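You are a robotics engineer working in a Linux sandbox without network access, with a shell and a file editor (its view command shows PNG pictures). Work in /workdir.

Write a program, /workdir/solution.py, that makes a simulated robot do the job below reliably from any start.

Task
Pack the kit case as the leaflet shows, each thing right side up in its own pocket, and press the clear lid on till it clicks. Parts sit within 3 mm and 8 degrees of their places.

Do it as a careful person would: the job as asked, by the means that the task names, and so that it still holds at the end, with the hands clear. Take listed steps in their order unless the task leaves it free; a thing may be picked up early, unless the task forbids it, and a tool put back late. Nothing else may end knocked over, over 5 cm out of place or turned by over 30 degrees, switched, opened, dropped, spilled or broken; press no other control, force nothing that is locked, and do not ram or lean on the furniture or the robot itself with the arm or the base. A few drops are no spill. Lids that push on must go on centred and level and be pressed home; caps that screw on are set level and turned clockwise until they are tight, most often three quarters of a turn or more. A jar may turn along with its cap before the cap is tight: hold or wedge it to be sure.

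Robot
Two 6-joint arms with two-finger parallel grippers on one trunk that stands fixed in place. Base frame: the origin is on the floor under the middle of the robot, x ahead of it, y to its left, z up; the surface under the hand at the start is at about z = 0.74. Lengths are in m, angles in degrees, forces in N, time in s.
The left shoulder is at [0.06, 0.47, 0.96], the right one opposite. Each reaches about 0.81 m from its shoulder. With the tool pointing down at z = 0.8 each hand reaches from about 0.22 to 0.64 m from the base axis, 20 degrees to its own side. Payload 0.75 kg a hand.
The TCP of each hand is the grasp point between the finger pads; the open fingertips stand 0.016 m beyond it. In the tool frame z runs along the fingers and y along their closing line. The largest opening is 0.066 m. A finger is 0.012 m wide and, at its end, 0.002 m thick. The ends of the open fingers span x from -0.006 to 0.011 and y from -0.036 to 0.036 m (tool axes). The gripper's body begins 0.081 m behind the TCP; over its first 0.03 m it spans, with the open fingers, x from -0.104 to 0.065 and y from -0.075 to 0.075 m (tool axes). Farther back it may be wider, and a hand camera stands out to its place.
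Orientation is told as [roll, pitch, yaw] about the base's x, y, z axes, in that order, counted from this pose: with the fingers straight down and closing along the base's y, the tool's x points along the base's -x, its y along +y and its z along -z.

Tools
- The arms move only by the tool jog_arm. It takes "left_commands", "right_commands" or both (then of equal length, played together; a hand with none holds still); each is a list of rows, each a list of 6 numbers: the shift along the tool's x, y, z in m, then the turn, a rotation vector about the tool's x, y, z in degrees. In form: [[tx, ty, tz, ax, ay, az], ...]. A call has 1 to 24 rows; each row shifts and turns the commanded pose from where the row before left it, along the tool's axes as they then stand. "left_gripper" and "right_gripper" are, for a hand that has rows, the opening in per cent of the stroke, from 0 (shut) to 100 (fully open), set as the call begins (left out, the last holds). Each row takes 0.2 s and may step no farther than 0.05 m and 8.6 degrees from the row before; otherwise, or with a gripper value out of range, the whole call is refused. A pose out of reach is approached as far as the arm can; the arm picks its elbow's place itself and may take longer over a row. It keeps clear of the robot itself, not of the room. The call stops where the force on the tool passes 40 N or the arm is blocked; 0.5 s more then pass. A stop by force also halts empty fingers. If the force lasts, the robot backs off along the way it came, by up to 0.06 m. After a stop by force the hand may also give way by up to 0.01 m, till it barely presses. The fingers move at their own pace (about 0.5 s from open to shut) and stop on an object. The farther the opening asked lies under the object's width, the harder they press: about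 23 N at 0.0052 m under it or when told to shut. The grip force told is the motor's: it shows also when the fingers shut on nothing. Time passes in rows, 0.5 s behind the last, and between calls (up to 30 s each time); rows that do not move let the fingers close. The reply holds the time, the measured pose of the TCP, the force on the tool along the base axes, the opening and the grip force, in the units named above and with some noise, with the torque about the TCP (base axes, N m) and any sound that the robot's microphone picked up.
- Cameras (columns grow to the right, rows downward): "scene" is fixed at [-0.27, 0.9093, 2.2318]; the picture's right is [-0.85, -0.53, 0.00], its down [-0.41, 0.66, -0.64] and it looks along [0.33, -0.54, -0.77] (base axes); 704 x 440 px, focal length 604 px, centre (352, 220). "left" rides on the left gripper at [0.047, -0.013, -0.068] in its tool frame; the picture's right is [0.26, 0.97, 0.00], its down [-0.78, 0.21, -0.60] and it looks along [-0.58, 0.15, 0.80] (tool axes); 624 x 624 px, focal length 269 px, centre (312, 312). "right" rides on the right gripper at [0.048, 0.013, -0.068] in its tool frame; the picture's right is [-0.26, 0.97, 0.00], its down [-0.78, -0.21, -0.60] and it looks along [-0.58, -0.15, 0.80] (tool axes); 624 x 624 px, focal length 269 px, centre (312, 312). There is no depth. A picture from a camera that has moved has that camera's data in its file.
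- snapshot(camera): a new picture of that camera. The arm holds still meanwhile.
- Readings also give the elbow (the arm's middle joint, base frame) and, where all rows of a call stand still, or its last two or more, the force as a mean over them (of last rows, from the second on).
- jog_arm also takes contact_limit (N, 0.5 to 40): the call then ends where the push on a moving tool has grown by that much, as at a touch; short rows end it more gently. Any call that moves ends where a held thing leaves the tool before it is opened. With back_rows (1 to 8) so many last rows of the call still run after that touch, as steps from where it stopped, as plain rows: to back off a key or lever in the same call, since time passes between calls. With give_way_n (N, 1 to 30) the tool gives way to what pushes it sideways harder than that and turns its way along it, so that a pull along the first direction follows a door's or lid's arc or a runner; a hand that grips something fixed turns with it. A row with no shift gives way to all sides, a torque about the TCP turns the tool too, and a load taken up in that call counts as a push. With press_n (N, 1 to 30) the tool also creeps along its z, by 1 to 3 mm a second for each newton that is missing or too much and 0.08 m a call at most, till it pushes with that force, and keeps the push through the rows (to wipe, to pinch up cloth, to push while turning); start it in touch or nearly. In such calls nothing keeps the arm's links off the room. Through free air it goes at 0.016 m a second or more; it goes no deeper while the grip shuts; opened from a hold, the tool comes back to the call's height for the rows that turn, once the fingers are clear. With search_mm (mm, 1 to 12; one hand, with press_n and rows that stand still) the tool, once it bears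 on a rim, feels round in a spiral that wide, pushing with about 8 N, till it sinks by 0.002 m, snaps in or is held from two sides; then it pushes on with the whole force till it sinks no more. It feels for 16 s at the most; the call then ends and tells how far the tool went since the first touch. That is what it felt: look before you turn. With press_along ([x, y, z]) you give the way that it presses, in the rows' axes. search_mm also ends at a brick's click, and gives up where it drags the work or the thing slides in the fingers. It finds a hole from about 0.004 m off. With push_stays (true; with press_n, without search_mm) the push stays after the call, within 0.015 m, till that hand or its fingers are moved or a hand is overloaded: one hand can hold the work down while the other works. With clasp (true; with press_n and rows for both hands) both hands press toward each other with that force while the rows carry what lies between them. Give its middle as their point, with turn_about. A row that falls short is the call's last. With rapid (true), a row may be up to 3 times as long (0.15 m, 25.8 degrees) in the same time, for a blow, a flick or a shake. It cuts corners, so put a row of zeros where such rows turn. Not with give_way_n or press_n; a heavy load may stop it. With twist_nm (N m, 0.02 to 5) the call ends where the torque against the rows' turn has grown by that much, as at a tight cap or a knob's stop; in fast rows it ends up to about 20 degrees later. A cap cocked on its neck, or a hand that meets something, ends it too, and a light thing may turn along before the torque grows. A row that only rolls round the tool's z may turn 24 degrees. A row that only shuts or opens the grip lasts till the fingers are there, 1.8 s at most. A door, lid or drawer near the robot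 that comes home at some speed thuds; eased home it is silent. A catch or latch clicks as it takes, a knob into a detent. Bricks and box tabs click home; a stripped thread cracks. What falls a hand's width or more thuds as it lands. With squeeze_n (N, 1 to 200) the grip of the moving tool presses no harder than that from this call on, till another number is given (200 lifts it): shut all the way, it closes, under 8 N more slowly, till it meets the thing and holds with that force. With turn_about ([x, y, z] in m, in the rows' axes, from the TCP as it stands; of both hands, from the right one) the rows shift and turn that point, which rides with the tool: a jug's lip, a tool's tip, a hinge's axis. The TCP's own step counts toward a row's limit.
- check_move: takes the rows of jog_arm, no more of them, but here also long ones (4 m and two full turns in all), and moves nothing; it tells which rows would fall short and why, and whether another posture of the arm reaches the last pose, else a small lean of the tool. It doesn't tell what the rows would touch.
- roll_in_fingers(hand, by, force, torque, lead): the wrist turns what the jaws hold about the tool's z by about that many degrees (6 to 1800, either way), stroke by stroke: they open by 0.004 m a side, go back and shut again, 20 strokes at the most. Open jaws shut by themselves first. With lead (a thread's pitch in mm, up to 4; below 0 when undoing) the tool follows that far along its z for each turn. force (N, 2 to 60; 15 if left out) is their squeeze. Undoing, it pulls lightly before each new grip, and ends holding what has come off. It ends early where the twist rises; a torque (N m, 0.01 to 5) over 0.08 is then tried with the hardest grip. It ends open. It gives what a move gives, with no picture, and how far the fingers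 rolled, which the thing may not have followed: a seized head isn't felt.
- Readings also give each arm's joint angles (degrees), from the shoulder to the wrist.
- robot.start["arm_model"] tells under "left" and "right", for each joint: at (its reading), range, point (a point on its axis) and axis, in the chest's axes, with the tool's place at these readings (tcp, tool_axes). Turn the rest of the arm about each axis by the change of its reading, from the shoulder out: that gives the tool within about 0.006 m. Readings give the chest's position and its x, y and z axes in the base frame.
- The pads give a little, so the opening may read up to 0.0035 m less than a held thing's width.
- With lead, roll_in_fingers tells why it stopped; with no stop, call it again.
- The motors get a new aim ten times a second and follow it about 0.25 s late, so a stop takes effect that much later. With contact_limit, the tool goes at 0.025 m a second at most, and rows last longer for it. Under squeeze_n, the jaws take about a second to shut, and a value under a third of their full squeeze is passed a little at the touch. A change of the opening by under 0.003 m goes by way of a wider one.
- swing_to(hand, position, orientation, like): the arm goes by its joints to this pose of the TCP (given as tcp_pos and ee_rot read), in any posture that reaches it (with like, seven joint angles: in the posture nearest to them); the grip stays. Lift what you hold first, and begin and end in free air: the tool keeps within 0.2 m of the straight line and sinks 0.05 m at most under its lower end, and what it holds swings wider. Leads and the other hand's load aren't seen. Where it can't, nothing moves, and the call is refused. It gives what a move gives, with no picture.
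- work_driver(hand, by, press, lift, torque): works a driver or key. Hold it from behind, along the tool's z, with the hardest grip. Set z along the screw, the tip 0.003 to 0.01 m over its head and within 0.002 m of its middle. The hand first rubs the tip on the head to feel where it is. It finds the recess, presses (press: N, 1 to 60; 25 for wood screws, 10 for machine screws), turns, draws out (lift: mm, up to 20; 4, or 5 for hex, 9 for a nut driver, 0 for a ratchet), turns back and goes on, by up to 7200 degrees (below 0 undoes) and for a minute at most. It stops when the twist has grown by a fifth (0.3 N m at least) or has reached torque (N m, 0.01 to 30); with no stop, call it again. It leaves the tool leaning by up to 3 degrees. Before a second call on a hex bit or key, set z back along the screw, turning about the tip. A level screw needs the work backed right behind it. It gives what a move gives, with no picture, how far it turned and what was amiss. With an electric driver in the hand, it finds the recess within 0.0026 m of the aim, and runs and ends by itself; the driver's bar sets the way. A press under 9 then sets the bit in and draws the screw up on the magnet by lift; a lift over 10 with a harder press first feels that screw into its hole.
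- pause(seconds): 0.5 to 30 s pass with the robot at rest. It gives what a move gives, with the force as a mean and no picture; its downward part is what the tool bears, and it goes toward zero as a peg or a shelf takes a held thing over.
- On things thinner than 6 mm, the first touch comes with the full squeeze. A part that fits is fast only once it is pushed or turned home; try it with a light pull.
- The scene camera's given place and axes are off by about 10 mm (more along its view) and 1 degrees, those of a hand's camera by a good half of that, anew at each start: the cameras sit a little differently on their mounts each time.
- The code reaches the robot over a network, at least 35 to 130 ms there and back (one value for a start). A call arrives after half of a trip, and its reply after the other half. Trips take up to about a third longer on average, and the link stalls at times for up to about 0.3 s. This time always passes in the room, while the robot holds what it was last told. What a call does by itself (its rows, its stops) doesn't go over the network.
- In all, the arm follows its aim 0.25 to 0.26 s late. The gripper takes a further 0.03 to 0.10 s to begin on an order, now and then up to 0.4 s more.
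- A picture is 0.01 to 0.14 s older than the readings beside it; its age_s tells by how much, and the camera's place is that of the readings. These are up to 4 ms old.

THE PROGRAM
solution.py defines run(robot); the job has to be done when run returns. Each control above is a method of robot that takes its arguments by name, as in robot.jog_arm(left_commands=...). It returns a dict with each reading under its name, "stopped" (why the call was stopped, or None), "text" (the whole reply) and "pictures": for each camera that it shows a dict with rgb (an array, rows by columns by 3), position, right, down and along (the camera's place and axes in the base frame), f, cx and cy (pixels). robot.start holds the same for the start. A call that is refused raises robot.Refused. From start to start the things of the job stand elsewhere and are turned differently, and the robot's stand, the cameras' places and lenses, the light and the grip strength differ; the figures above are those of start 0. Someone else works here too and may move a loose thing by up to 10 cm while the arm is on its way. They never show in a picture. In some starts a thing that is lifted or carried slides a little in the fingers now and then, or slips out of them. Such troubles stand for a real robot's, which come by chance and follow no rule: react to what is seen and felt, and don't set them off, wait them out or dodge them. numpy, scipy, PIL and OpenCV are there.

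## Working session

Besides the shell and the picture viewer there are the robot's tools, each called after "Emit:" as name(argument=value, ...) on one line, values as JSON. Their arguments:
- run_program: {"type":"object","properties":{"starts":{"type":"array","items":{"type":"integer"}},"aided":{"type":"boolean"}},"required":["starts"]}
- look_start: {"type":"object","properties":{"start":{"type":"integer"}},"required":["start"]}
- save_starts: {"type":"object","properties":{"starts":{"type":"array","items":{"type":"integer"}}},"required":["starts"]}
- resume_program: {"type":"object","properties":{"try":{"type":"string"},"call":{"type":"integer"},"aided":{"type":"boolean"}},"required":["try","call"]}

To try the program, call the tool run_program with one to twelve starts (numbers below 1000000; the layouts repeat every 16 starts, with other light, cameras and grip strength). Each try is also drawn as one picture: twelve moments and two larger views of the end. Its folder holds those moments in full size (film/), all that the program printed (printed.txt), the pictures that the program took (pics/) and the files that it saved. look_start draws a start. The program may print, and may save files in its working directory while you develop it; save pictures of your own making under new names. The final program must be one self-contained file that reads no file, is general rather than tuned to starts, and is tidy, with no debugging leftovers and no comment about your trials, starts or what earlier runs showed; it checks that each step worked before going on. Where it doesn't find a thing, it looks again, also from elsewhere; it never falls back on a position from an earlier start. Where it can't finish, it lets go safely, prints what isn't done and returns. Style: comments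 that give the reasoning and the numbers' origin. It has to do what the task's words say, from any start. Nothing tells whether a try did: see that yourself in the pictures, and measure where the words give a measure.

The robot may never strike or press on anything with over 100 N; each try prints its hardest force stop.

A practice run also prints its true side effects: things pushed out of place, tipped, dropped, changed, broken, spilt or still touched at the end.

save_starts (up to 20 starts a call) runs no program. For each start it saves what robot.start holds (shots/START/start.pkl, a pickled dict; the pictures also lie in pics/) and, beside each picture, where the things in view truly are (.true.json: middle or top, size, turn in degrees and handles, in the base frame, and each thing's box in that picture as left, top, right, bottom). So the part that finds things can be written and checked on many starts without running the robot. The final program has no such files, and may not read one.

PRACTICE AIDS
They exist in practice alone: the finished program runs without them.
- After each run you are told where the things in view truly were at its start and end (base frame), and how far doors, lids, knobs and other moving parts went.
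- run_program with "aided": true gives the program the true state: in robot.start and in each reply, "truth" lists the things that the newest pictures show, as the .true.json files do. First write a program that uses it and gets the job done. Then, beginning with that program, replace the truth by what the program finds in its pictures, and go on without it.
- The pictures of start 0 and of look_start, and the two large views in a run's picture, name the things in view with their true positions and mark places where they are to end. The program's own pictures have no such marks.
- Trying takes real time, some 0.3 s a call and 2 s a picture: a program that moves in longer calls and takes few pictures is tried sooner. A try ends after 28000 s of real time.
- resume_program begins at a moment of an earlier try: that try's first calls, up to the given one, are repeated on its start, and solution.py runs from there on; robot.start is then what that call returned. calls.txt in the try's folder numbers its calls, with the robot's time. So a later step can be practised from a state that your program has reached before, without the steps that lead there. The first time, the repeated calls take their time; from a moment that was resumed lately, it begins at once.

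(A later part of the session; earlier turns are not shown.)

```bash
cd /workdir && cat dev/src/20_arm* dev/src/80_robot*
```

```text
# ---------------------------------------------------------------- moving an arm
# A joint sticks until its command leads it by more than its friction, and gravity shifts that dead
# band. Measured by moving to and fro all over the table, in degrees: the band's half width, and
# what each metre of the arm's weighted lever adds to that width and to the band's middle.

FRICTION = np.array([0.16, 0.55, 0.6, 0.14, 0.24, 0.2]) * DEG
FRICTION_PER_LEVER = np.array([0, 0.85, 0, 0, 0, 0]) * DEG
SAG_PER_LEVER = np.array([0, -1.9, -0.8, -4.0, -2.2, 0]) * DEG
STILL = 0.03 * DEG  # Less than the readings resolve: such a joint is left stuck.
ROW_SHIFT, ROW_TURN, CALL_ROWS = 0.048, 8.3 * DEG, 24  # just inside what jog_arm takes


def read_tool(side, reply):
    rotation = Rotation.from_euler("xyz", reply[side + "_ee_rot"], degrees=True).as_matrix()
    return pose(reply[side + "_tcp_pos"], rotation @ FINGERS_DOWN)


def read_camera(picture):
    axes = np.array([picture["right"], picture["down"], picture["along"]]).T
    return pose(picture["position"], Rotation.from_matrix(axes).as_matrix())


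class Arm:
    """One arm, told where to go in true world poses.

    The truth differs from the readings by an offset in each joint, a small move of the arm's
    base and one of the camera on its mount: 18 numbers, which calibration fills in.
    """

    def __init__(self, robot, side):
        self.robot, self.side, self.reply = robot, side, robot.start
        self.read_mount = inverse(read_tool(side, robot.start)) @ read_camera(robot.start["pictures"][side])
        self.errors = np.zeros(18)
        self.mat_colour = None    # the table's mat in this hand's camera
        self.hold = None          # what the fingers hold
        self.sounds = ""          # all that was heard during this arm's calls
        self.command = None       # the pose that the next row starts from; None after a stop
        self.bias = np.zeros(6)   # what the friction model lacks at present, learnt move by move
        self.stretch = 35 * DEG   # an elbow that is straighter than this is awkward

    def true_pose(self, q, errors=None):
        errors = self.errors if errors is None else errors
        return self._base(errors) @ forward(self.side, q + errors[:6])

    def camera_pose(self, q, errors=None):
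        errors = self.errors if errors is None else errors
        return self.true_pose(q, errors) @ self.read_mount @ small_move(errors[12:])

    def joints_for(self, tool):
        return backward(self.side, inverse(self._base(self.errors)) @ tool) - self.errors[:6]

    def _base(self, errors):
        return pose(SHOULDER[self.side]) @ small_move(errors[6:12]) @ pose(-SHOULDER[self.side])

    @property
    def joints(self):
        return backward(self.side, read_tool(self.side, self.reply))

    @property
    def tool(self):
        return self.true_pose(self.joints)

    @property
    def gap(self):
        return self.reply[self.side + "_finger_gap"]

    def dead_band(self, q):
        """The middle and the half width of the range of leads at which the joints stay stuck."""
        tool, axes, points = chain(self.side, q)
        shoulder, elbow, wrist = points[1], points[2], points[3]
        masses = ((1, 0.6, (shoulder + elbow) / 2), (2, 0.6, (elbow + wrist) / 2),
                  (5, 1.0, (wrist + tool[:3, 3]) / 2))
        lever = sum(mass * -np.cross(axes, centre - points)[:, 2] * (np.arange(6) <= last)
                    for last, mass, centre in masses)
        return SAG_PER_LEVER * lever + self.bias, FRICTION + FRICTION_PER_LEVER * np.abs(lever)

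    def call(self, control, **arguments):
        try:
            self.reply = control(**arguments)
        except self.robot.Refused as refusal:
            raise Trouble(f"the {self.side} arm refused: {refusal}") from None
        self.sounds += str(self.reply.get("heard", ""))
        if self.reply["stopped"] or "out of reach" in self.reply["text"]:
            self.command = None
            note('   STOP', self.reply['stopped'], self.reply['text'].split('chest axes')[-1][60:400], self.reply['text'].split('time:')[0][:200])  # dev
        if "force" in (self.reply["stopped"] or ""):
            self.stretch += 5 * DEG  # far out, the joints' friction alone reads as up to 40 N
        if self.reply["stopped"]:
            raise Trouble(f"the {self.side} arm {self.reply['stopped']}")

    def anchor(self):
        """Rows are relative; swing_to sets a known command, here one that holds the arm still."""
        self.bias = np.zeros(6)
        q = self.joints
        target = forward(self.side, np.clip(q + self.dead_band(q)[0], JOINTS_LOW - 2 * DEG, JOINTS_HIGH))
        angles = Rotation.from_matrix(target[:3, :3] @ FINGERS_DOWN).as_euler("xyz", degrees=True)
        try:
            self.call(self.robot.swing_to, hand=self.side, position=target[:3, 3].tolist(), orientation=angles.tolist())
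            self.command = target
        except Trouble:
            note('   ANCHOR FAILED')  # dev
            self.command = read_tool(self.side, self.reply)  # near enough: the next move's error is learnt

    def send(self, commands, gap=None, **options):
        """Plays joint commands, one a row, as far as they are in reach."""
        rows = []
        for q in commands:
            target = forward(self.side, q)
            step = difference(self.command, target)
            count = int(max(np.linalg.norm(step[:3]) / ROW_SHIFT, np.linalg.norm(step[3:]) / ROW_TURN)) + 1
            part = turn(step[3:] / count)
            shift = step[:3] / count
            for _ in range(count):
                rows.append(np.r_[shift, step[3:] / count / DEG].tolist())
                shift = part.T @ shift
            self.command = target
        if gap is not None:
            options[self.side + "_gripper"] = float(np.clip(100 * gap / FULL_GAP, 0, 100))
        for first in range(0, len(rows), CALL_ROWS):
            if self.command is not None:
                self.call(self.robot.jog_arm, **{self.side + "_commands": rows[first:first + CALL_ROWS]}, **options)

    def follow(self, path, gap=None, free=True, **options):
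        """Leads each joint along the path by the edge of its dead band, then eases it to the middle.

        A joint that need not move keeps its command. In free air, what is left of the error
        teaches the bias.
        """
        if self.command is None:
            self.anchor()
        at, way, kept, commands = self.joints, np.zeros(6), backward(self.side, self.command), []
        for q in path:
            moving = np.abs(q - at) > STILL
            way, at = np.where(moving, np.sign(q - at), way), np.where(moving, q, at)
            middle, width = self.dead_band(q)
            commands.append(np.where(way == 0, kept, q + middle + way * width))
        self.send(commands + [commands[-1], commands[-1] - way * width], gap, **options)
        if free and self.command is not None:
            self.bias += 0.5 * np.clip(path[-1] - self.joints, -0.6 * DEG, 0.6 * DEG) * (way != 0)

    def straight(self, goal, speed=0.02, start=None):
        """Joint angles along a straight line, speed metres a row, the last row a short one."""
        start = self.tool if start is None else start
        step = difference(start, goal)
        count = int(max(np.linalg.norm(step[:3]) / speed, np.linalg.norm(step[3:]) / (7 * DEG))) + 1
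        shares = np.arange(1, count + 1) / count
        if count > 1:
            shares = np.r_[shares[:-1], 1 - 0.25 / count, 1]
        path = self.joints_for(np.array([start @ small_move(step * share) for share in shares]))
        return list(np.clip(path, JOINTS_LOW - 3 * DEG, JOINTS_HIGH + 0.8 * DEG))

    def go(self, goal, speed=0.02, gap=None, **options):
        self.follow(self.straight(goal, speed), gap, **options)

    def reach(self, goal, within, gap=None):
        """Goes there, and makes up for what friction has left, up to twice."""
        self.go(goal, gap=gap)
        for _ in range(2):
            if np.linalg.norm(self.tool[:3, 3] - goal[:3, 3]) > within:
                self.go(goal)

    def set_gap(self, gap, **options):
        """Works the fingers alone; two still rows and the call's own wait give them their time."""
        if self.command is None:
            self.anchor()
        self.send([backward(self.side, self.command)] * 2, gap, **options)

    def relax(self):
        """Takes all push out of the joints, where they stand."""
        q = self.joints
        if self.command is None:
            self.anchor()
        else:
            self.send([q + self.dead_band(q)[0]])


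# ---------------------------------------------------------------- getting to know the scene

# Tool places (x, y, heading, tilt; degrees) for the left arm, mirrored for the right one. From
# SURVEY_HEIGHT their views overlap and cover all of the table that the arms reach.
SURVEY = ((0.58, 0.10, -55, 20), (0.56, 0.28, -65, -15), (0.58, 0.40, -55, -20), (0.54, 0.53, -10, -25),
          (0.38, 0.18, -15, -25), (0.43, 0.09, 30, -25), (0.38, 0.54, 10, -25), (0.39, 0.45, -20, -25))
SURVEY_HEIGHT = 0.94
FIRST_LOOKS = ((0.42, 0.12, -45, 0), (0.36, 0.02, -45, 0), (0.32, 0.08, -20, 10),
               (0.42, 0.2, -80, 5), (0.3, 0.2, -30, 10))
REST = (0.30, 0.52, 0, 0)


def mirrored(arm, place, height):
    x, y, heading, tilt = place
    sign = 1 if arm.side == "left" else -1
    return pose([x, sign * y, height], hand_rotation(sign * heading * DEG, tilt * DEG))


def calibration_postures(arm, case, view, count):
    """Postures far apart from one another that all show the case well, clear of things behind it."""
    draw, tries = np.random.default_rng(0).uniform, 3000
    centre = case.place[:3, 3]
    spots = np.c_[centre[:2] + draw(-0.25, 0.25, (tries, 2)), draw(0.87, 1.03, tries)]
    out = spots - SHOULDER[arm.side]
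    headings = np.arctan2(out[:, 1], out[:, 0]) + draw(-110, 110, tries) * DEG
    rolls = turn(np.outer(draw(-25, 25, tries) * DEG, [1, 0, 0]))
    tools = pose(spots, hand_rotation(headings, draw(-30, 25, tries) * DEG) @ rolls)
    joints, cameras = arm.joints_for(tools), tools @ inverse(view.tool) @ view.camera
    local = carry(inverse(cameras), carry(case.place, case.outline()[::6, :3]))
    shown = sample(view.open, local[..., :2] / np.maximum(local[..., 2:], 0.004) * view.focal + view.centre) > 0
    body, far_edge = carry(tools, gripper_points(FULL_GAP)[::5]), carry(case.place, corners(*TRAY, 0))[:, 0].max()
    good = np.flatnonzero((leeway(arm.side, joints) > 8 * DEG) & (shown.mean(1) > 0.8)
                          & (body[..., 2].min(1) > TABLE + 0.11) & (body[..., 0].max(1) < far_edge + 0.05))
    sight = cameras[good, :3, 3] - centre
    good = good[np.argsort((sight ** 2).sum(1) / sight[:, 2])[:max(60, len(good) // 2)]]  # near and steep
    chosen = [arm.joints]
    for _ in range(min(count, len(good))):
        apart = np.linalg.norm((joints[good, None] - np.array(chosen)) * [3, 2, 2, 2, 2, 1], axis=2).min(1)
        chosen.append(joints[good[apart.argmax()]])
    return chosen[1:]


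def moving_points(arm):
    """Points on the gripper and under its load, in tool axes."""
    if arm.hold is None:
        return gripper_points(FULL_GAP)
    return np.vstack([gripper_points(arm.hold.span), arm.hold.extent])


class Bench:
    """Both arms, and what they know of the table. One arm works while the other rests aside."""

    def __init__(self, robot):
        self.arms = {side: Arm(robot, side) for side in SIDES}
        self.scene = Scene()
        self.working = None
        self.last_place = np.array([0.45, 0])          # where a part was last reached for or held
        self.draw = np.random.default_rng(1).uniform  # so that no two searches look from the same places

    @property
    def hold(self):
        return self.arms["left"].hold or self.arms["right"].hold

    def travel(self, arm, goal):
        """Takes the arm and what it holds to a tool pose, over all things. Empty fingers open wide."""
        if self.working is not arm:
            self.rest()
        self.working = arm
        arm.follow(route(arm, goal, self.scene.terrain(), moving_points(arm)), None if arm.hold else FULL_GAP)
        if np.linalg.norm(arm.tool[:3, 3] - goal[:3, 3]) > 25 * MM:
            raise Trouble(f"the {arm.side} arm did not get to its place")

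    def rest(self):
        if self.working is not None:
            self.travel(self.working, mirrored(self.working, REST, 1.02))
            self.working = None

    def calibrate(self):
        """Shows each arm the case from many postures, then the table; returns views of the table."""
        case, calibration, views = self.scene.case, Calibration(self.arms), []
        case.place = None
        for arm in self.arms.values():
            arm.errors = np.zeros(18)

        def swing(arm, q):
            arm.follow(sweep(arm, arm.joints, q))

        def sight(arm):
            view = look(arm)
            fit = None if case.place is None else case.fit(view, case.place, ROUGH_CASE, COARSE)
            if fit is None or fit.share < 0.6 or fit.hits < 80:
                fit = case.search(view)
            if fit is not None:
                case.place = fit.place if case.place is None else case.place
                calibration.add(view, fit)
                calibration.solve(case)
                view.update()
                return view

        for arm in self.arms.values():
            swing(arm, arm.joints_for(mirrored(arm, REST, 1.02)))
        for arm in self.arms.values():
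            for place in FIRST_LOOKS:
                swing(arm, arm.joints_for(mirrored(arm, place, 1.0)))
                view = sight(arm)
                if view:
                    break
            else:
                raise Trouble(f"the {arm.side} hand does not find the case")
            own, postures = [view], calibration_postures(arm, case, view, 10)
            while postures:
                swing(arm, postures.pop(np.argmin([np.abs(q - arm.joints).max() for q in postures])))
                own.append(sight(arm))
            own = [view for view in own if view]
            around = carry(case.place, rectangle(0.33, 0.24, TABLE - FOAM_TOP, 5 * MM)[:, :3])
            pixels = [view.project(around)[None] for view in own]
            arm.mat_colour = np.median(np.vstack([sample(view.rgb, at)[sample(view.open, at) > 0]
                                                  for view, at in zip(own, pixels)]), 0)
            views += own[::3]
            for place in SURVEY:
                swing(arm, arm.joints_for(mirrored(arm, place, SURVEY_HEIGHT)))
                views.append(look(arm))
                fit = case.fit(views[-1], case.place, ROUGH_CASE / 5, FINE)
                if fit.hits > 150 and fit.share > 0.6:
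                    calibration.add(views[-1], fit)
            calibration.solve(case)
            swing(arm, arm.joints_for(mirrored(arm, REST, 1.02)))
        for view in views:
            view.update()
        return views

    def can_look_from(self, arm, tools, terrain):
        clear = terrain.headroom(carry(tools, moving_points(arm))) > 10 * MM
        return clear & (leeway(arm.side, arm.joints_for(tools)) > 0)

    def survey(self):
        """Looks over the whole table anew, from all the places that are clear."""
        views, terrain = [], self.scene.terrain()
        for arm in sorted(self.arms.values(), key=lambda arm: arm is not self.working):
            for place in SURVEY:
                height = SURVEY_HEIGHT + 0.06 * bool(arm.hold and arm.hold.kind is LID)
                nearby = place + self.draw(-1, 1, (8, 4)) * [0.015, 0.015, 10, 0]
                tools = np.array([mirrored(arm, near, height) for near in nearby])
                for tool in tools[self.can_look_from(arm, tools, terrain)][:1]:
                    self.travel(arm, tool)
                    view = look(arm)
                    view.open = view.without(arm.hold.hides(view) if arm.hold else [], 4)
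                    views.append(view)
        self.find_case(views)
        self.scene.take_stock(views, self.hold and self.hold.kind)
        if self.hold is None and self.scene.lid is None:
            self.hunt_lid()
        for kind in SEARCH_ORDER:
            if self.hold is None and kind is not RING and self.scene.missing(kind) > 0:
                self.hunt(kind, views)

    def hunt_lid(self):
        """A lid that does not stand on the table lies about where it was last held, for it cannot roll."""
        lead = np.r_[self.last_place + self.draw(-0.02, 0.02, 2), TABLE + 0.085]
        place = search_fallen_lid(self.look_round(lead), lead)
        if place is not None:
            self.scene.note(Part(LID, place))

    def hunt(self, kind, views):
        """Has a close look at whatever may be a part of that kind that does not stand on the table."""
        scene = self.scene

        def traces(views):
            return [scene.traces(kind, view) for view in views]

        rows, columns = np.indices(scene.ground.shape)
        away = np.hypot(*(np.array([columns, rows]).T - to_cells(self.last_place)).T) * MAP_CELL
        for lead in leads(kind, views, traces(views), scene.ground / (1 + (away / 0.25) ** 2), 4):
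            near = self.look_round(lead) if scene.missing(kind) > 0 else []
            around = np.zeros_like(scene.ground)
            fill(around, lead + circle(0.035, 0)[:, :3], 1)
            for closer in leads(kind, near, traces(near), around, 1) if len(near) > 1 else []:
                place = search_fallen(kind, near, traces(near), closer)
                if place is not None:
                    scene.note_found(Part(kind, place))
        if scene.missing(kind) > 0:  # what was refuted may have been the part after all
            scene.refuted = [part for part in scene.refuted if part.kind is not kind]

    def look_round(self, point):
        """Close views of a point from as many sides as the nearer arm can reach."""
        arm = self.arms["left" if point[1] > 0 else "right"]
        views, terrain, count = [], self.scene.terrain(), 8000
        tools = pose(rotation=hand_rotation(self.draw(-180, 180, count) * DEG, self.draw(-30, 35, count) * DEG))
        cameras = tools @ arm.read_mount
        eyes = point + np.c_[self.draw(-0.11, 0.11, (count, 2)), self.draw(0.15, 0.19, count)]
        tools[:, :3, 3] = eyes - cameras[:, :3, 3]
        rays = ((point - eyes)[:, None] @ cameras[:, :3, :3])[:, 0]
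        across, down = (rays[:, :2] / rays[:, 2:]).T
        # The fingers hide the picture's lower half, and the picture ends 1.16 focal lengths from its middle.
        good = np.flatnonzero((np.abs(across) < 0.55) & (down < -0.35) & (down > -0.65) & (rays[:, 2] > 0))
        good = good[self.can_look_from(arm, tools[good], terrain)]
        for azimuth in np.arange(4) * 90 * DEG if len(good) else []:
            wanted = point + [0.1 * np.cos(azimuth), 0.1 * np.sin(azimuth), 0.16]
            turning = np.abs(arm.joints_for(tools[good]) - arm.joints).max(1)
            self.travel(arm, tools[good[(np.linalg.norm(eyes[good] - wanted, axis=1) + 0.01 * turning).argmin()]])
            views.append(look(arm))
        return views

    def find_case(self, views):
        case = self.scene.case
        outline, before = case.outline(), case.place

        def fit_at(place):
            case.place = levelled(place, FOAM_TOP)
            masks = [view.without(self.scene.packed_bodies(), 2) for view in views]
            return Fit(views, masks, lambda eye: outline, case.place, ON_TABLE, (5, 3, 2, 2))

        fit = fit_at(case.place)
        note('find_case', fit.hits, fit.share)  # dev
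        if fit.share < 0.5:
            guesses = [found.place for found in map(case.search, views) if found]
            fit = max([fit] + [fit_at(guess) for guess in guesses], key=lambda fit: fit.hits)
            note('find_case again', len(guesses), fit.hits, fit.share)  # dev
        case.place = levelled(fit.place, FOAM_TOP) if fit.share > 0.33 else before
```

```bash
cd /workdir && ls runs | tail -20 && cat runs/039_start2011/printed.txt | tail -30; cat dev/calls.sh; cat dev/t71.py; cat dev/cfg2.py dev/e16.py
```

```text
036_start1010
037_start1005
037_start1010
038_start1005
038_start1010
039_start2003
039_start2004
039_start2005
039_start2006
039_start2007
039_start2008
039_start2009
039_start2010
039_start2011
039_start2012
040_start2008
041_start2008
042_start2008
043_start2008
044_start2008
Taking stock again, because the blue switch box is not as it was.
Taking stock again, because the left arm stopped in row 3 (left hand): the force on the tool passed its limit at 40 N (the readings are from after the stop); the commanded pose is now the measured one.
Taking stock again, because no red switch box is in reach.
Taking stock again, because no red switch box is in reach.
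Taking stock again, because the left arm stopped in row 7 (left hand): the force on the tool passed its limit at 40 N (the readings are from after the stop); the commanded pose is now the measured one.
All parts are seen in their pockets, and the lid has clicked.
awk -v a=$2 -v b=$3 '$1>=a && $1<=b' /workdir/runs/$1/calls.txt | awk '{printf "%s:%s%s ", $1, int($2), substr($4,1,1)} END{print ""}' | fold -w 200
import sys;sys.path.insert(0,'/workdir/dev')
from ld import *
L=load(44,2008);sc,arms,V=rebuild(L,runs_of(L,'survey')[0][:16]) if 0 else (None,None,None)
idx=runs_of(L,'survey')[0][:16]
L['views'][idx[-1]]['state']['filled']=[True,True]+[False]*14
sc,arms,V=rebuild(L,idx);P=L['stuck'][1]
part=[p for p in sc.loose if p.kind is BROWN];print([(p.place[:3,3],lean_of(p.place)/DEG) for p in part])
sc.loose=[p for p in sc.loose if p.kind is not BROWN];part=Part(BROWN,P);sc.loose.append(part)
pickle.dump((sc,[(a.side,a.read_mount,a.errors) for a in arms]),open('/tmp/sc44.pkl','wb'))
print('in seat frame',difference(sc.seat(sc.case.pockets[1]),P)*[1e3,1e3,1e3,57.3,57.3,57.3])
g=all_ways(BROWN);T=sc.terrain([part]);free=Terrain([],None,np.zeros(MAP_SIZE[::-1],np.float32))
for name,t in(('real',T),('empty',free)):
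  for rolls in((0,),(-8,8),(-16,16),(-24,24),(-32,32)):
    c,_=best_turns(arms,t,BROWN,P,g,SPARE_AT_PICK,rolls=rolls);print(name,rolls,np.isfinite(c).sum(1),c.min(1))
TRIED, UNTIL = 2, 3


# for resumed tries: rebuild robot.start, and mark the first TRIED pockets as tried
_init = Packer.__init__
def _i(self, robot):
    s = dict(robot.pause(seconds=0.5))
    s['pictures'] = {k: robot.snapshot(camera=k)['pictures'][k] for k in SIDES}
    type(robot).start = s
    _init(self, robot)
    for p in self.scene.case.pockets[:TRIED]: p.tried = p.filled = True
Packer.__init__ = _i
_advance = Packer.advance
_first = [1]
def _adv(self):
    if _first: _first.pop(); self.survey()
    if sum(p.filled for p in self.scene.case.pockets) >= UNTIL:
        self.survey(); note('END', [bool(p.filled) for p in self.scene.case.pockets]); self.scene.closed = True; return
    _advance(self)
Packer.advance = _adv
_pm = plan_move
_n = [0]
def plan_move(*a, **k):
    m = _pm(*a, **k)
    if m is None:
        note('NOMOVE', a[2].kind.name, a[2].place[:3, 3] / MM, turn_vector(a[2].place[:3, :3]) / DEG, lean_of(a[2].place) / DEG); _n[0] += 1
        LOG['stuck'] = (a[2].kind.name, a[2].place)
        if _n[0] > 5: raise KeyError
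    return m
```

```bash
cd /workdir && ls runs/039_start2011 runs/039_start2011/film | head -40; grep -n -i "stop\|force" runs/039_start2011/calls.txt | head; head -5 runs/039_start2011/calls.txt; wc -l runs/039_start2011/calls.txt; ls runs/039_start2011/pics | wc -l
```

```text
runs/039_start2011:
calls.txt
film
film.png
pics
printed.txt
solution.py

runs/039_start2011/film:
00_0s.png
01_37s.png
02_91s.png
03_139s.png
04_212s.png
05_296s.png
06_458s.png
07_626s.png
08_771s.png
09_901s.png
10_1131s.png
11_1297s.png
1 0.8 s swing_to
2 4.5 s jog_arm
3 5.3 s swing_to
4 8.7 s jog_arm
5 12.1 s jog_arm
755 runs/039_start2011/calls.txt
596
```

```bash
cd /workdir && cat dev/t64.py dev/t69.py dev/ld.py dev/rec.py dev/e8.py dev/mk.sh dev/final.sh dev/sum.py
```

```text
import sys;sys.path.insert(0,'/workdir/dev')
from ld import *
run=sys.argv[1];ims=[]
for n in sys.argv[2:]:
    f=glob.glob(f'/workdir/runs/{run}/pics/{int(n):03d}_[lr]*.png')[0]
    j=json.load(open(f[:-4]+'.json'));print(n,j['position'],j['along'])
    ims.append(label(cv2.imread(f)[:440,70:554,::-1],n))
sheet(ims,4,size=(360,327))
import sys;sys.path.insert(0,'/workdir/dev')
from ld import *
run=sys.argv[1];L=load(38,1005)
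for n in sys.argv[2:]:
    f=glob.glob(f'/workdir/runs/{run}/pics/{int(n):03d}_[lr]*.json')[0];side='left' if 'left' in f.split('/')[-1] else 'right'
    mount=[d['mount'] for d in L['views'] if d['side']==side][0]
    T=read_camera(json.load(open(f)))@inverse(mount);print(n,side,T[:3,3]/MM,backward(side,T)/DEG)
import sys;sys.path.insert(0,'/workdir/dev')
from lib import *
import lib;lib.note=lambda *a:None
def wrapped(a,p=2*np.pi): return (a+p/2)%p-p/2
import lib,pickle,glob,time
np.set_printoptions(precision=2,suppress=True,linewidth=200)
class _A(Arm):
    stretch=35*DEG
    def __init__(s,side,mount,errors): s.side,s.read_mount,s.errors=side,mount,errors
def load(run,start): return pickle.load(open(f'/workdir/runs/{int(run):03d}_start{start}/log.pkl','rb'))
def view(L,i,final=True):
    d=L['views'][i];v=View.__new__(View);v.arm=_A(d['side'],d['mount'],L['errors'][d['side']] if final and 'errors' in L else d['errors'])
    v.joints=d['joints'];v.rgb=cv2.imdecode(d['png'],1);v.focal=269.1;v.centre=np.array([311.5,311.5]);v.gap=d['gap'];v._paints={};v.arm.mat_colour=L.get('mat',{}).get(d['side']);v.index=i;v.update();v.d=d;return v
def sheet(ims,cols,out='/tmp/a.png',size=None):
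    if size: ims=[cv2.resize(i,size,interpolation=cv2.INTER_AREA if size[0]<i.shape[1] else cv2.INTER_CUBIC) for i in ims]
    ims=list(ims)+[np.zeros_like(ims[0])]*(-len(ims)%cols)
    cv2.imwrite(out,np.vstack([np.hstack(ims[i:i+cols]) for i in range(0,len(ims),cols)])[...,::-1])
def label(im,t): im=im.copy();cv2.putText(im,str(t),(4,18),0,.6,(255,0,255),2);return im
def masked(v,m=None):
    im=v.rgb.copy();c,_=cv2.findContours(v.open if m is None else m,cv2.RETR_LIST,cv2.CHAIN_APPROX_NONE);cv2.drawContours(im,c,-1,(0,255,0),1);return im
def old(run,tags,L):
    out=[]
    for l in pickle.load(open(f'/workdir/runs/{run:03d}_start0/log.pkl','rb')):
        if l['tag'] in tags:
            m=[d['mount'] for d in L['views'] if d['side']==l['h']][0]
            out.append(View(_A(l['h'],m,L['errors'][l['h']]),l['pic'],l['rd'][l['h']+'_finger_gap']))
    return out
KINDS={'red switch box':RED,'brown switch box':BROWN,'blue switch box':BLUE,'white controller pack':PACK,'purple ball':BALL,'black ball seat':SEAT,'cable tin':TIN,'tenting leg':LEG,'brass knob':KNOB,'screw vial':VIAL,'lube pot':LUBE}
import json
def truth(s,L=None):
    T=[]
    for k in (s%16,(s-116)%16+116):
      for f in sorted(glob.glob(f'/workdir/shots/{k}/pics/*.true.json')):
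        d=json.load(open(f));T+=(d if isinstance(d,list) else d.get('things',d))
    if L: T+=L['truth'] or []
    if L and 'scene' in L: T+=L['scene'].get('truth') or []
    U=[]
    for t in T:
        if not any(u['name']==t['name'] and np.abs(np.subtract(u['centre'],t['centre'])).max()<.006 for u in U):U.append(t)
    return U
def true_parts(s,L):
    T=truth(s,L);c=[t for t in T if t['name']=='kit case'][0]
    W=L['case']@inverse(level_pose(*c['centre'][:2],FOAM_TOP,c['yaw']*DEG))
    return [(KINDS[t['name']],W@level_pose(*t['centre'][:2],TABLE,t['yaw']*DEG+(np.pi/2 if 'pack' in t['name'] else 0))) for t in T if t['name'] in KINDS]
def crop(v,P,kind,size=130,draw=True,span=1.1,im=None):
    c=carry(P,[[0,0,kind.height/2]])[0];u=v.project(c);r=max(kind.length,kind.height*1.2)*span/np.linalg.norm(c-v.camera[:3,3])*269*.75
    k=size/2/r;M=np.array([[k,0,size/2-k*u[0]],[0,k,size/2-k*u[1]]]);o=cv2.warpAffine(v.rgb if im is None else im,M,(size,size),flags=cv2.INTER_CUBIC)
    if draw:
        for p in v.project(carry(P,part_outline(kind,(inverse(P)@v.camera)[:3,3])[:,:3]))@M[:,:2].T+M[:,2]:
            x,y=p.round().astype(int)
            if 0<=x<size and 0<=y<size:o[y,x]=(255,0,255)
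    return o
def visible(v,P,kind,far=.3):
    X=carry(P,body_points(kind));return sample(v.open,v.project(X)[None]).all() and np.linalg.norm(P[:2,3]-v.camera[:2,3])<far
KN={k.name:k for k in vars(lib).values() if isinstance(k,Kind)}
def subject(v):
    st=v.d['state']
    if 'hold' in st: return KN[st['hold'][0]],v.tool@st['hold'][1]
    if 'part' in st: return KN[st['part'][0]],st['part'][1]
def runs_of(L,tag):
    out=[];prev=None
    for i,d in enumerate(L['views']):
        if d['tag']==tag:
            if prev==i-1: out[-1].append(i)
            else: out.append([i])
            prev=i
    return out
def rebuild(L,idx):
    V=[view(L,i) for i in idx];st=L['views'][idx[-1]]['state']
    arms=[_A(side,[d['mount'] for d in L['views'] if d['side']==side][0],L['errors'][side]) for side in SIDES]
    sc=Scene();sc.case.place=st['case'];sc.leaflet=L.get('leaflet')
    for p,f in zip(sc.case.pockets,st['filled']):p.tried=f
    sc.take_stock(V);return sc,arms,V
def loud(): lib.note=lambda *a:print(*[np.round(x,2) if isinstance(x,(np.ndarray,float)) else x for x in a])


# ---- development only: keeps every view and reply
import pickle, time, sys, traceback
LOG = {'views': [], 'moves': [], 'notes': []}
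_look = look
def look(arm, *a, **k):
    v = _look(arm, *a, **k)
    LOG['views'].append(dict(tag=sys._getframe(1).f_code.co_name, side=arm.side, joints=v.joints, gap=v.gap, errors=arm.errors.copy(),
        mount=arm.read_mount, png=cv2.imencode('.png', v.rgb)[1], time=arm.reply['time'], state=STATE()))
    v.index = len(LOG['views']) - 1
    return v
STATE = lambda: None
_follow = Arm.follow
def follow(self, path, *a, **k):
    q0 = self.joints; b = self.bias.copy()
    r = True
    try: _follow(self, path, *a, **k)
    except Trouble: note('STOP', self.reply['stopped'], self.reply['text'][:300]); raise
    LOG['moves'].append(dict(side=self.side, q0=q0, want=path[-1], got=self.joints, n=len(path), bias=b, time=self.reply['time'], ok=r,
        force=self.reply[self.side + '_force'], gap=self.gap, by=sys._getframe(2).f_code.co_name))
Arm.follow = follow
_notes = open('notes.txt', 'w')
def note(*a):
    print(*['[' + ' '.join('%.1f' % v for v in x.ravel()) + ']' if isinstance(x, np.ndarray) else '%.2f' % x if isinstance(x, (float, np.floating)) else x for x in a], file=_notes, flush=True)
def dump():
    pickle.dump(LOG, open('log.pkl', 'wb'))

def run(robot):
    global STATE
    snap, last = robot.snapshot, {}
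    class R:
        def __getattr__(s, k): return getattr(robot, k)
        def snapshot(s, **k): r = snap(**k); last['truth'] = r.get('truth'); return r
    try:
        p = Packer(R()); sc = p.scene
        def STATE():
            f = sys._getframe(2); d = dict(case=sc.case.place, filled=[k.filled for k in sc.case.pockets], loose=[(k.kind.name, k.place) for k in sc.loose], lid=sc.lid and sc.lid.place, truth=last.get('truth'))
            L = f.f_locals
            if p.hold: d['hold'] = (p.hold.kind.name, p.hold.grip)
            if 'part' in L: d['part'] = (L['part'].kind.name, L['part'].place)
            if 'mouth' in L: d['mouth'] = L['mouth']
            LOG['errors'] = {s: a.errors for s, a in p.arms.items()}; LOG['mat'] = {s: a.mat_colour for s, a in p.arms.items()}; LOG['leaflet'] = sc.leaflet
            if not sc.loose and not any(d['filled']): LOG['case'] = sc.case.place
            return d
        LOG['truth'] = robot.start.get('truth')
        p.pack(); p.rest(); note('DONE', p.arms['left'].reply['time'], p.arms['right'].reply['time'])
    except Exception as e: note(traceback.format_exc()); print('exception', e)
    dump()
cd /workdir; cat dev/src/*.py > dev/lib.py; cat dev/lib.py "$@" > solution.py; python -m py_compile solution.py
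cd /workdir; cat dev/src/*.py | grep -v '# dev$' > solution.py; python -m py_compile solution.py; wc -l solution.py
import sys,glob,re
for f in sorted(glob.glob(f'/workdir/runs/{int(sys.argv[1]):03d}_start*/notes.txt')):
    T=open(f).read().split('\n');s=re.findall(r'start(\d+)',f)[0]
    att=' '.join('%s%s'%tuple(l.split()[-3:-1]) for l in T if 'ATTEMPT' in l).replace('0-1','.')
    chk=[float(l.split()[3]) for l in T if l.startswith('   check')]
    print(s,'L%d'%(int(s)%16),'DONE' if any(l.startswith('DONE') for l in T) else 'FAILED','att',att,'| chk %.2f'%min(chk+[9]),'slid',sum('SLID' in l for l in T),'relay',sum('relay' in l for l in T),'press',[l.split()[1] for l in T if l.startswith('   press')])
    for i,l in enumerate(T):
        if re.search(r'TROUBLE|STOP|ANCHOR|Error|pocket |stock \[\(',l): print('     ',i+1,l.strip()[:170])
```

View /workdir/runs/039_start2011/film.png

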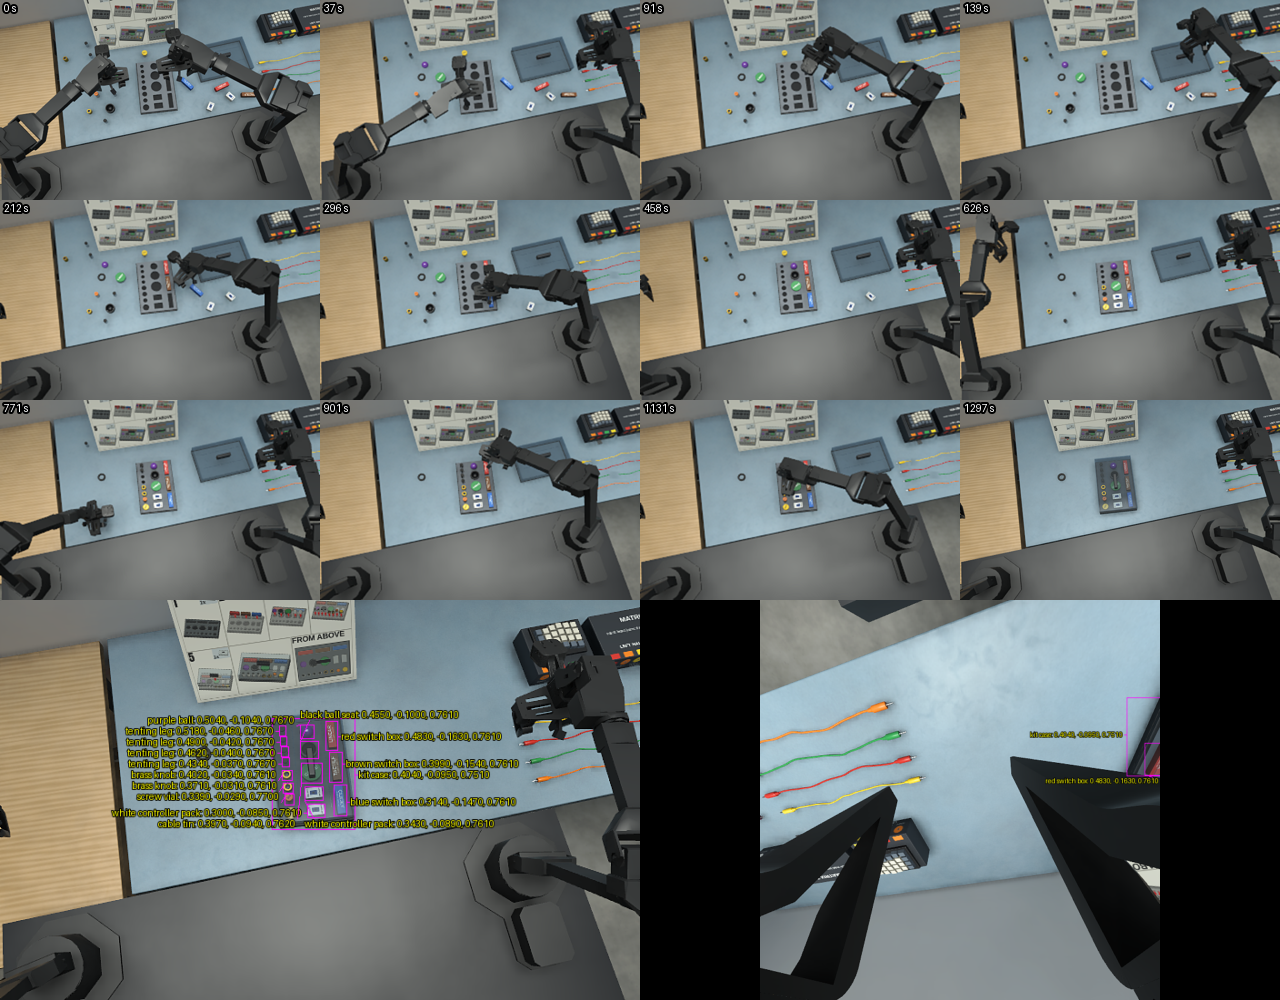

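```bash
cd /workdir && sh dev/calls.sh 039_start2011 60 420
```

```text
60:101s 61:104j 62:104s 63:107j 64:107s 65:110j 66:110s 67:114j 68:114s 69:118j 70:118s 71:120j 72:121s 73:123j 74:123s 75:126j 76:126s 77:129j 78:129s 79:132j 80:132s 81:136j 82:136s 83:138j 84:138s 
85:141j 86:160j 87:160s 88:162j 89:162s 90:164j 91:164s 92:168j 93:169s 94:170j 95:170s 96:172j 97:173j 98:175j 99:176j 100:177j 101:177s 102:178j 103:180j 104:182j 105:182s 106:187j 107:187s 108:189j
 109:189s 110:190j 111:191s 112:196j 113:196s 114:198j 115:198s 116:199j 117:201j 118:202j 119:203j 120:203s 121:205j 122:206j 123:208j 124:208s 125:211j 126:211s 127:212j 128:213j 129:215j 130:218j 1
31:218s 132:221j 133:221s 134:223j 135:223s 136:226j 137:227s 138:230j 139:230s 140:233j 141:233s 142:236j 143:237s 144:239j 145:239s 146:241j 147:245j 148:245s 149:247j 150:248s 151:250j 152:250s 153
:252j 154:252s 155:256j 156:256s 157:258j 158:258s 159:262j 160:262s 161:265j 162:265s 163:275j 164:278j 165:278s 166:280j 167:280s 168:282j 169:282s 170:285j 171:285s 172:287j 173:287s 174:288j 175:2
90j 176:291j 177:292j 178:292s 179:294j 180:295j 181:297j 182:297s 183:301j 184:306j 185:306s 186:307j 187:308s 188:309j 189:309s 190:312j 191:312s 192:314j 193:315j 194:317j 195:317s 196:318j 197:320
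j 198:321j 199:321s 200:322j 201:324j 202:324s 203:329j 204:335j 205:336j 206:336s 207:338j 208:339j 209:340j 210:341s 211:342j 212:342s 213:344j 214:344s 215:348j 216:348s 217:350j 218:350s 219:351j 
220:353j 221:354j 222:355j 223:355s 224:356j 225:358j 226:358s 227:362j 228:367j 229:367s 230:369j 231:369s 232:370j 233:370s 234:375j 235:375s 236:377j 237:378j 238:379j 239:381j 240:385j 241:391j 24
2:391s 243:393j 244:393s 245:394j 246:395s 247:398j 248:398s 249:400j 250:400s 251:402j 252:403j 253:404j 254:406j 255:407j 256:407s 257:408j 258:410j 259:411j 260:412s 261:414j 262:415s 263:417j 264:
417s 265:419j 266:419s 267:422j 268:422s 269:426j 270:426s 271:428j 272:428s 273:432j 274:432s 275:434j 276:434s 277:436j 278:440j 279:440s 280:442j 281:443s 282:445j 283:445s 284:448j 285:448s 286:45
1j 287:452s 288:454j 289:454s 290:458j 291:458s 292:461j 293:461s 294:469j 295:472j 296:473s 297:474j 298:474s 299:476j 300:476s 301:480j 302:480s 303:482j 304:482s 305:484j 306:485j 307:486j 308:487j
 309:487s 310:489j 311:490j 312:492j 313:492s 314:498j 315:498s 316:499j 317:499s 318:501j 319:501s 320:507j 321:508j 322:508s 323:509j 324:510s 325:511j 326:513j 327:514j 328:515j 329:515s 330:517j 3
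31:518j 332:520j 333:520s 334:524j 335:524s 336:525j 337:525s 338:527j 339:527s 340:531j 341:531s 342:533j 343:533s 344:534j 345:535j 346:537j 347:538j 348:539j 349:539s 350:540j 351:542j 352:542s 353
:547j 354:551j 355:551s 356:552j 357:554j 358:554s 359:555j 360:555s 361:557j 362:557s 363:560j 364:560s 365:562j 366:562s 367:564j 368:565j 369:567j 370:568j 371:568s 372:569j 373:571j 374:572j 375:5
74j 376:574s 377:579j 378:579s 379:581j 380:582j 381:582s 382:584j 383:584s 384:588j 385:588s 386:590j 387:590s 388:592j 389:593j 390:595j 391:596j 392:599j 393:600j 394:602j 395:602s 396:604j 397:605
j 398:605s 399:607j 400:608j 401:609j 402:609s 403:611j 404:612j 405:614j 406:614s 407:615j 408:616s 409:617j 410:619j 411:622j 412:622s 413:624j 414:624s 415:626j 416:626s 417:629j 418:629s 419:633j 
420:633s 
```

```bash
cd /workdir && sh dev/calls.sh 039_start2011 480 755; ls runs/039_start2011/pics | grep png | sed -n '190,260p' | tr '\n' ' '
```

```text
480:727j 481:727s 482:728j 483:730j 484:731j 485:732j 486:732s 487:733j 488:734j 489:736j 490:736s 491:741j 492:745j 493:745s 494:747j 495:747s 496:749j 497:749s 498:753j 499:753s 500:754j 501:756j 50
2:756s 503:757j 504:759j 505:760j 506:761j 507:761s 508:762j 509:764j 510:764s 511:768j 512:769s 513:771j 514:771s 515:772j 516:772s 517:777j 518:777s 519:779j 520:779s 521:780j 522:782j 523:783j 524:
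785j 525:786j 526:787j 527:787s 528:788j 529:790j 530:790s 531:795j 532:795s 533:797j 534:797s 535:798j 536:798s 537:803j 538:803s 539:805j 540:805s 541:806j 542:808j 543:809j 544:810j 545:812j 546:81
3j 547:813s 548:814j 549:816j 550:817j 551:819j 552:819s 553:822j 554:822s 555:825j 556:825s 557:827j 558:827s 559:830j 560:830s 561:833j 562:833s 563:836j 564:836s 565:840j 566:840s 567:842j 568:842s
 569:844j 570:848j 571:848s 572:850j 573:850s 574:852j 575:853s 576:856j 577:856s 578:859j 579:859s 580:862j 581:862s 582:866j 583:866s 584:868j 585:868s 586:895j 587:896s 588:898j 589:898s 590:901j 5
91:901s 592:906j 593:906s 594:923j 595:925j 596:925s 597:927j 598:927s 599:930j 600:930s 601:934j 602:934s 603:944j 604:944s 605:947j 606:947s 607:949j 608:949s 609:953j 610:953s 611:962j 612:963s 613
:966j 614:967s 615:971j 616:971s 617:974j 618:974s 619:994j 620:995j 621:996j 622:1000j 623:1000s 624:1002j 625:1002s 626:1004j 627:1004s 628:1008j 629:1008s 630:1012j 631:1012s 632:1014j 633:1014s 63
4:1018j 635:1018s 636:1020j 637:1020s 638:1023j 639:1027j 640:1027s 641:1029j 642:1030s 643:1032j 644:1032s 645:1035j 646:1035s 647:1038j 648:1038s 649:1040j 650:1041s 651:1044j 652:1045s 653:1047j 65
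4:1047s 655:1073j 656:1076j 657:1077s 658:1079j 659:1079s 660:1082j 661:1082s 662:1086j 663:1086s 664:1102j 665:1102s 666:1106j 667:1106s 668:1108j 669:1108s 670:1114j 671:1115j 672:1115s 673:1131j 67
4:1131s 675:1134j 676:1134s 677:1137j 678:1137s 679:1142j 680:1142s 681:1152j 682:1158j 683:1162j 684:1162s 685:1164j 686:1164s 687:1165j 688:1165s 689:1167j 690:1167s 691:1182j 692:1183j 693:1185j 69
4:1187j 695:1187s 696:1189j 697:1191j 698:1195j 699:1195s 700:1197j 701:1197s 702:1199j 703:1199s 704:1202j 705:1203s 706:1206j 707:1206s 708:1209j 709:1209s 710:1213j 711:1213s 712:1215j 713:1215s 71
4:1218j 715:1222j 716:1222s 717:1224j 718:1224s 719:1226j 720:1226s 721:1229j 722:1229s 723:1233j 724:1233s 725:1235j 726:1235s 727:1239j 728:1239s 729:1242j 730:1242s 731:1260j 732:1260s 733:1262j 73
4:1262s 735:1264j 736:1264s 737:1269j 738:1271j 739:1271s 740:1273j 741:1273s 742:1274j 743:1276j 744:1277j 745:1278j 746:1280j 747:1281j 748:1281s 749:1283j 750:1286j 751:1289j 752:1290s 753:1291j 75
4:1293j 755:1297j 
535_right.png 539_right.png 542_left.png 544_left.png 546_left.png 548_left.png 551_left.png 556_left.png 559_left.png 561_left.png 564_left.png 566_left.png 568_left.png 570_left.png 577_left.png 580_left.png 582_left.png 584_left.png 586_left.png 588_left.png 590_left.png 598_left.png 603_left.png 605_left.png 607_left.png 609_left.png 611_left.png 613_left.png 615_left.png 617_left.png 619_left.png 622_right.png 624_right.png 626_right.png 629_right.png 631_right.png 633_right.png 635_right.png 637_right.png 639_right.png 641_right.png 644_right.png 646_right.png 649_right.png 651_right.png 653_right.png 655_right.png 657_right.png 659_right.png 662_right.png 664_right.png 666_right.png 668_right.png 670_right.png 672_right.png 678_right.png 680_right.png 682_right.png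 684_right.png 686_right.png 688_right.png 690_right.png 692_right.png 695_left.png 697_left.png 699_left.png 701_left.png 703_left.png 705_left.png 707_left.png 709_left.png 
```

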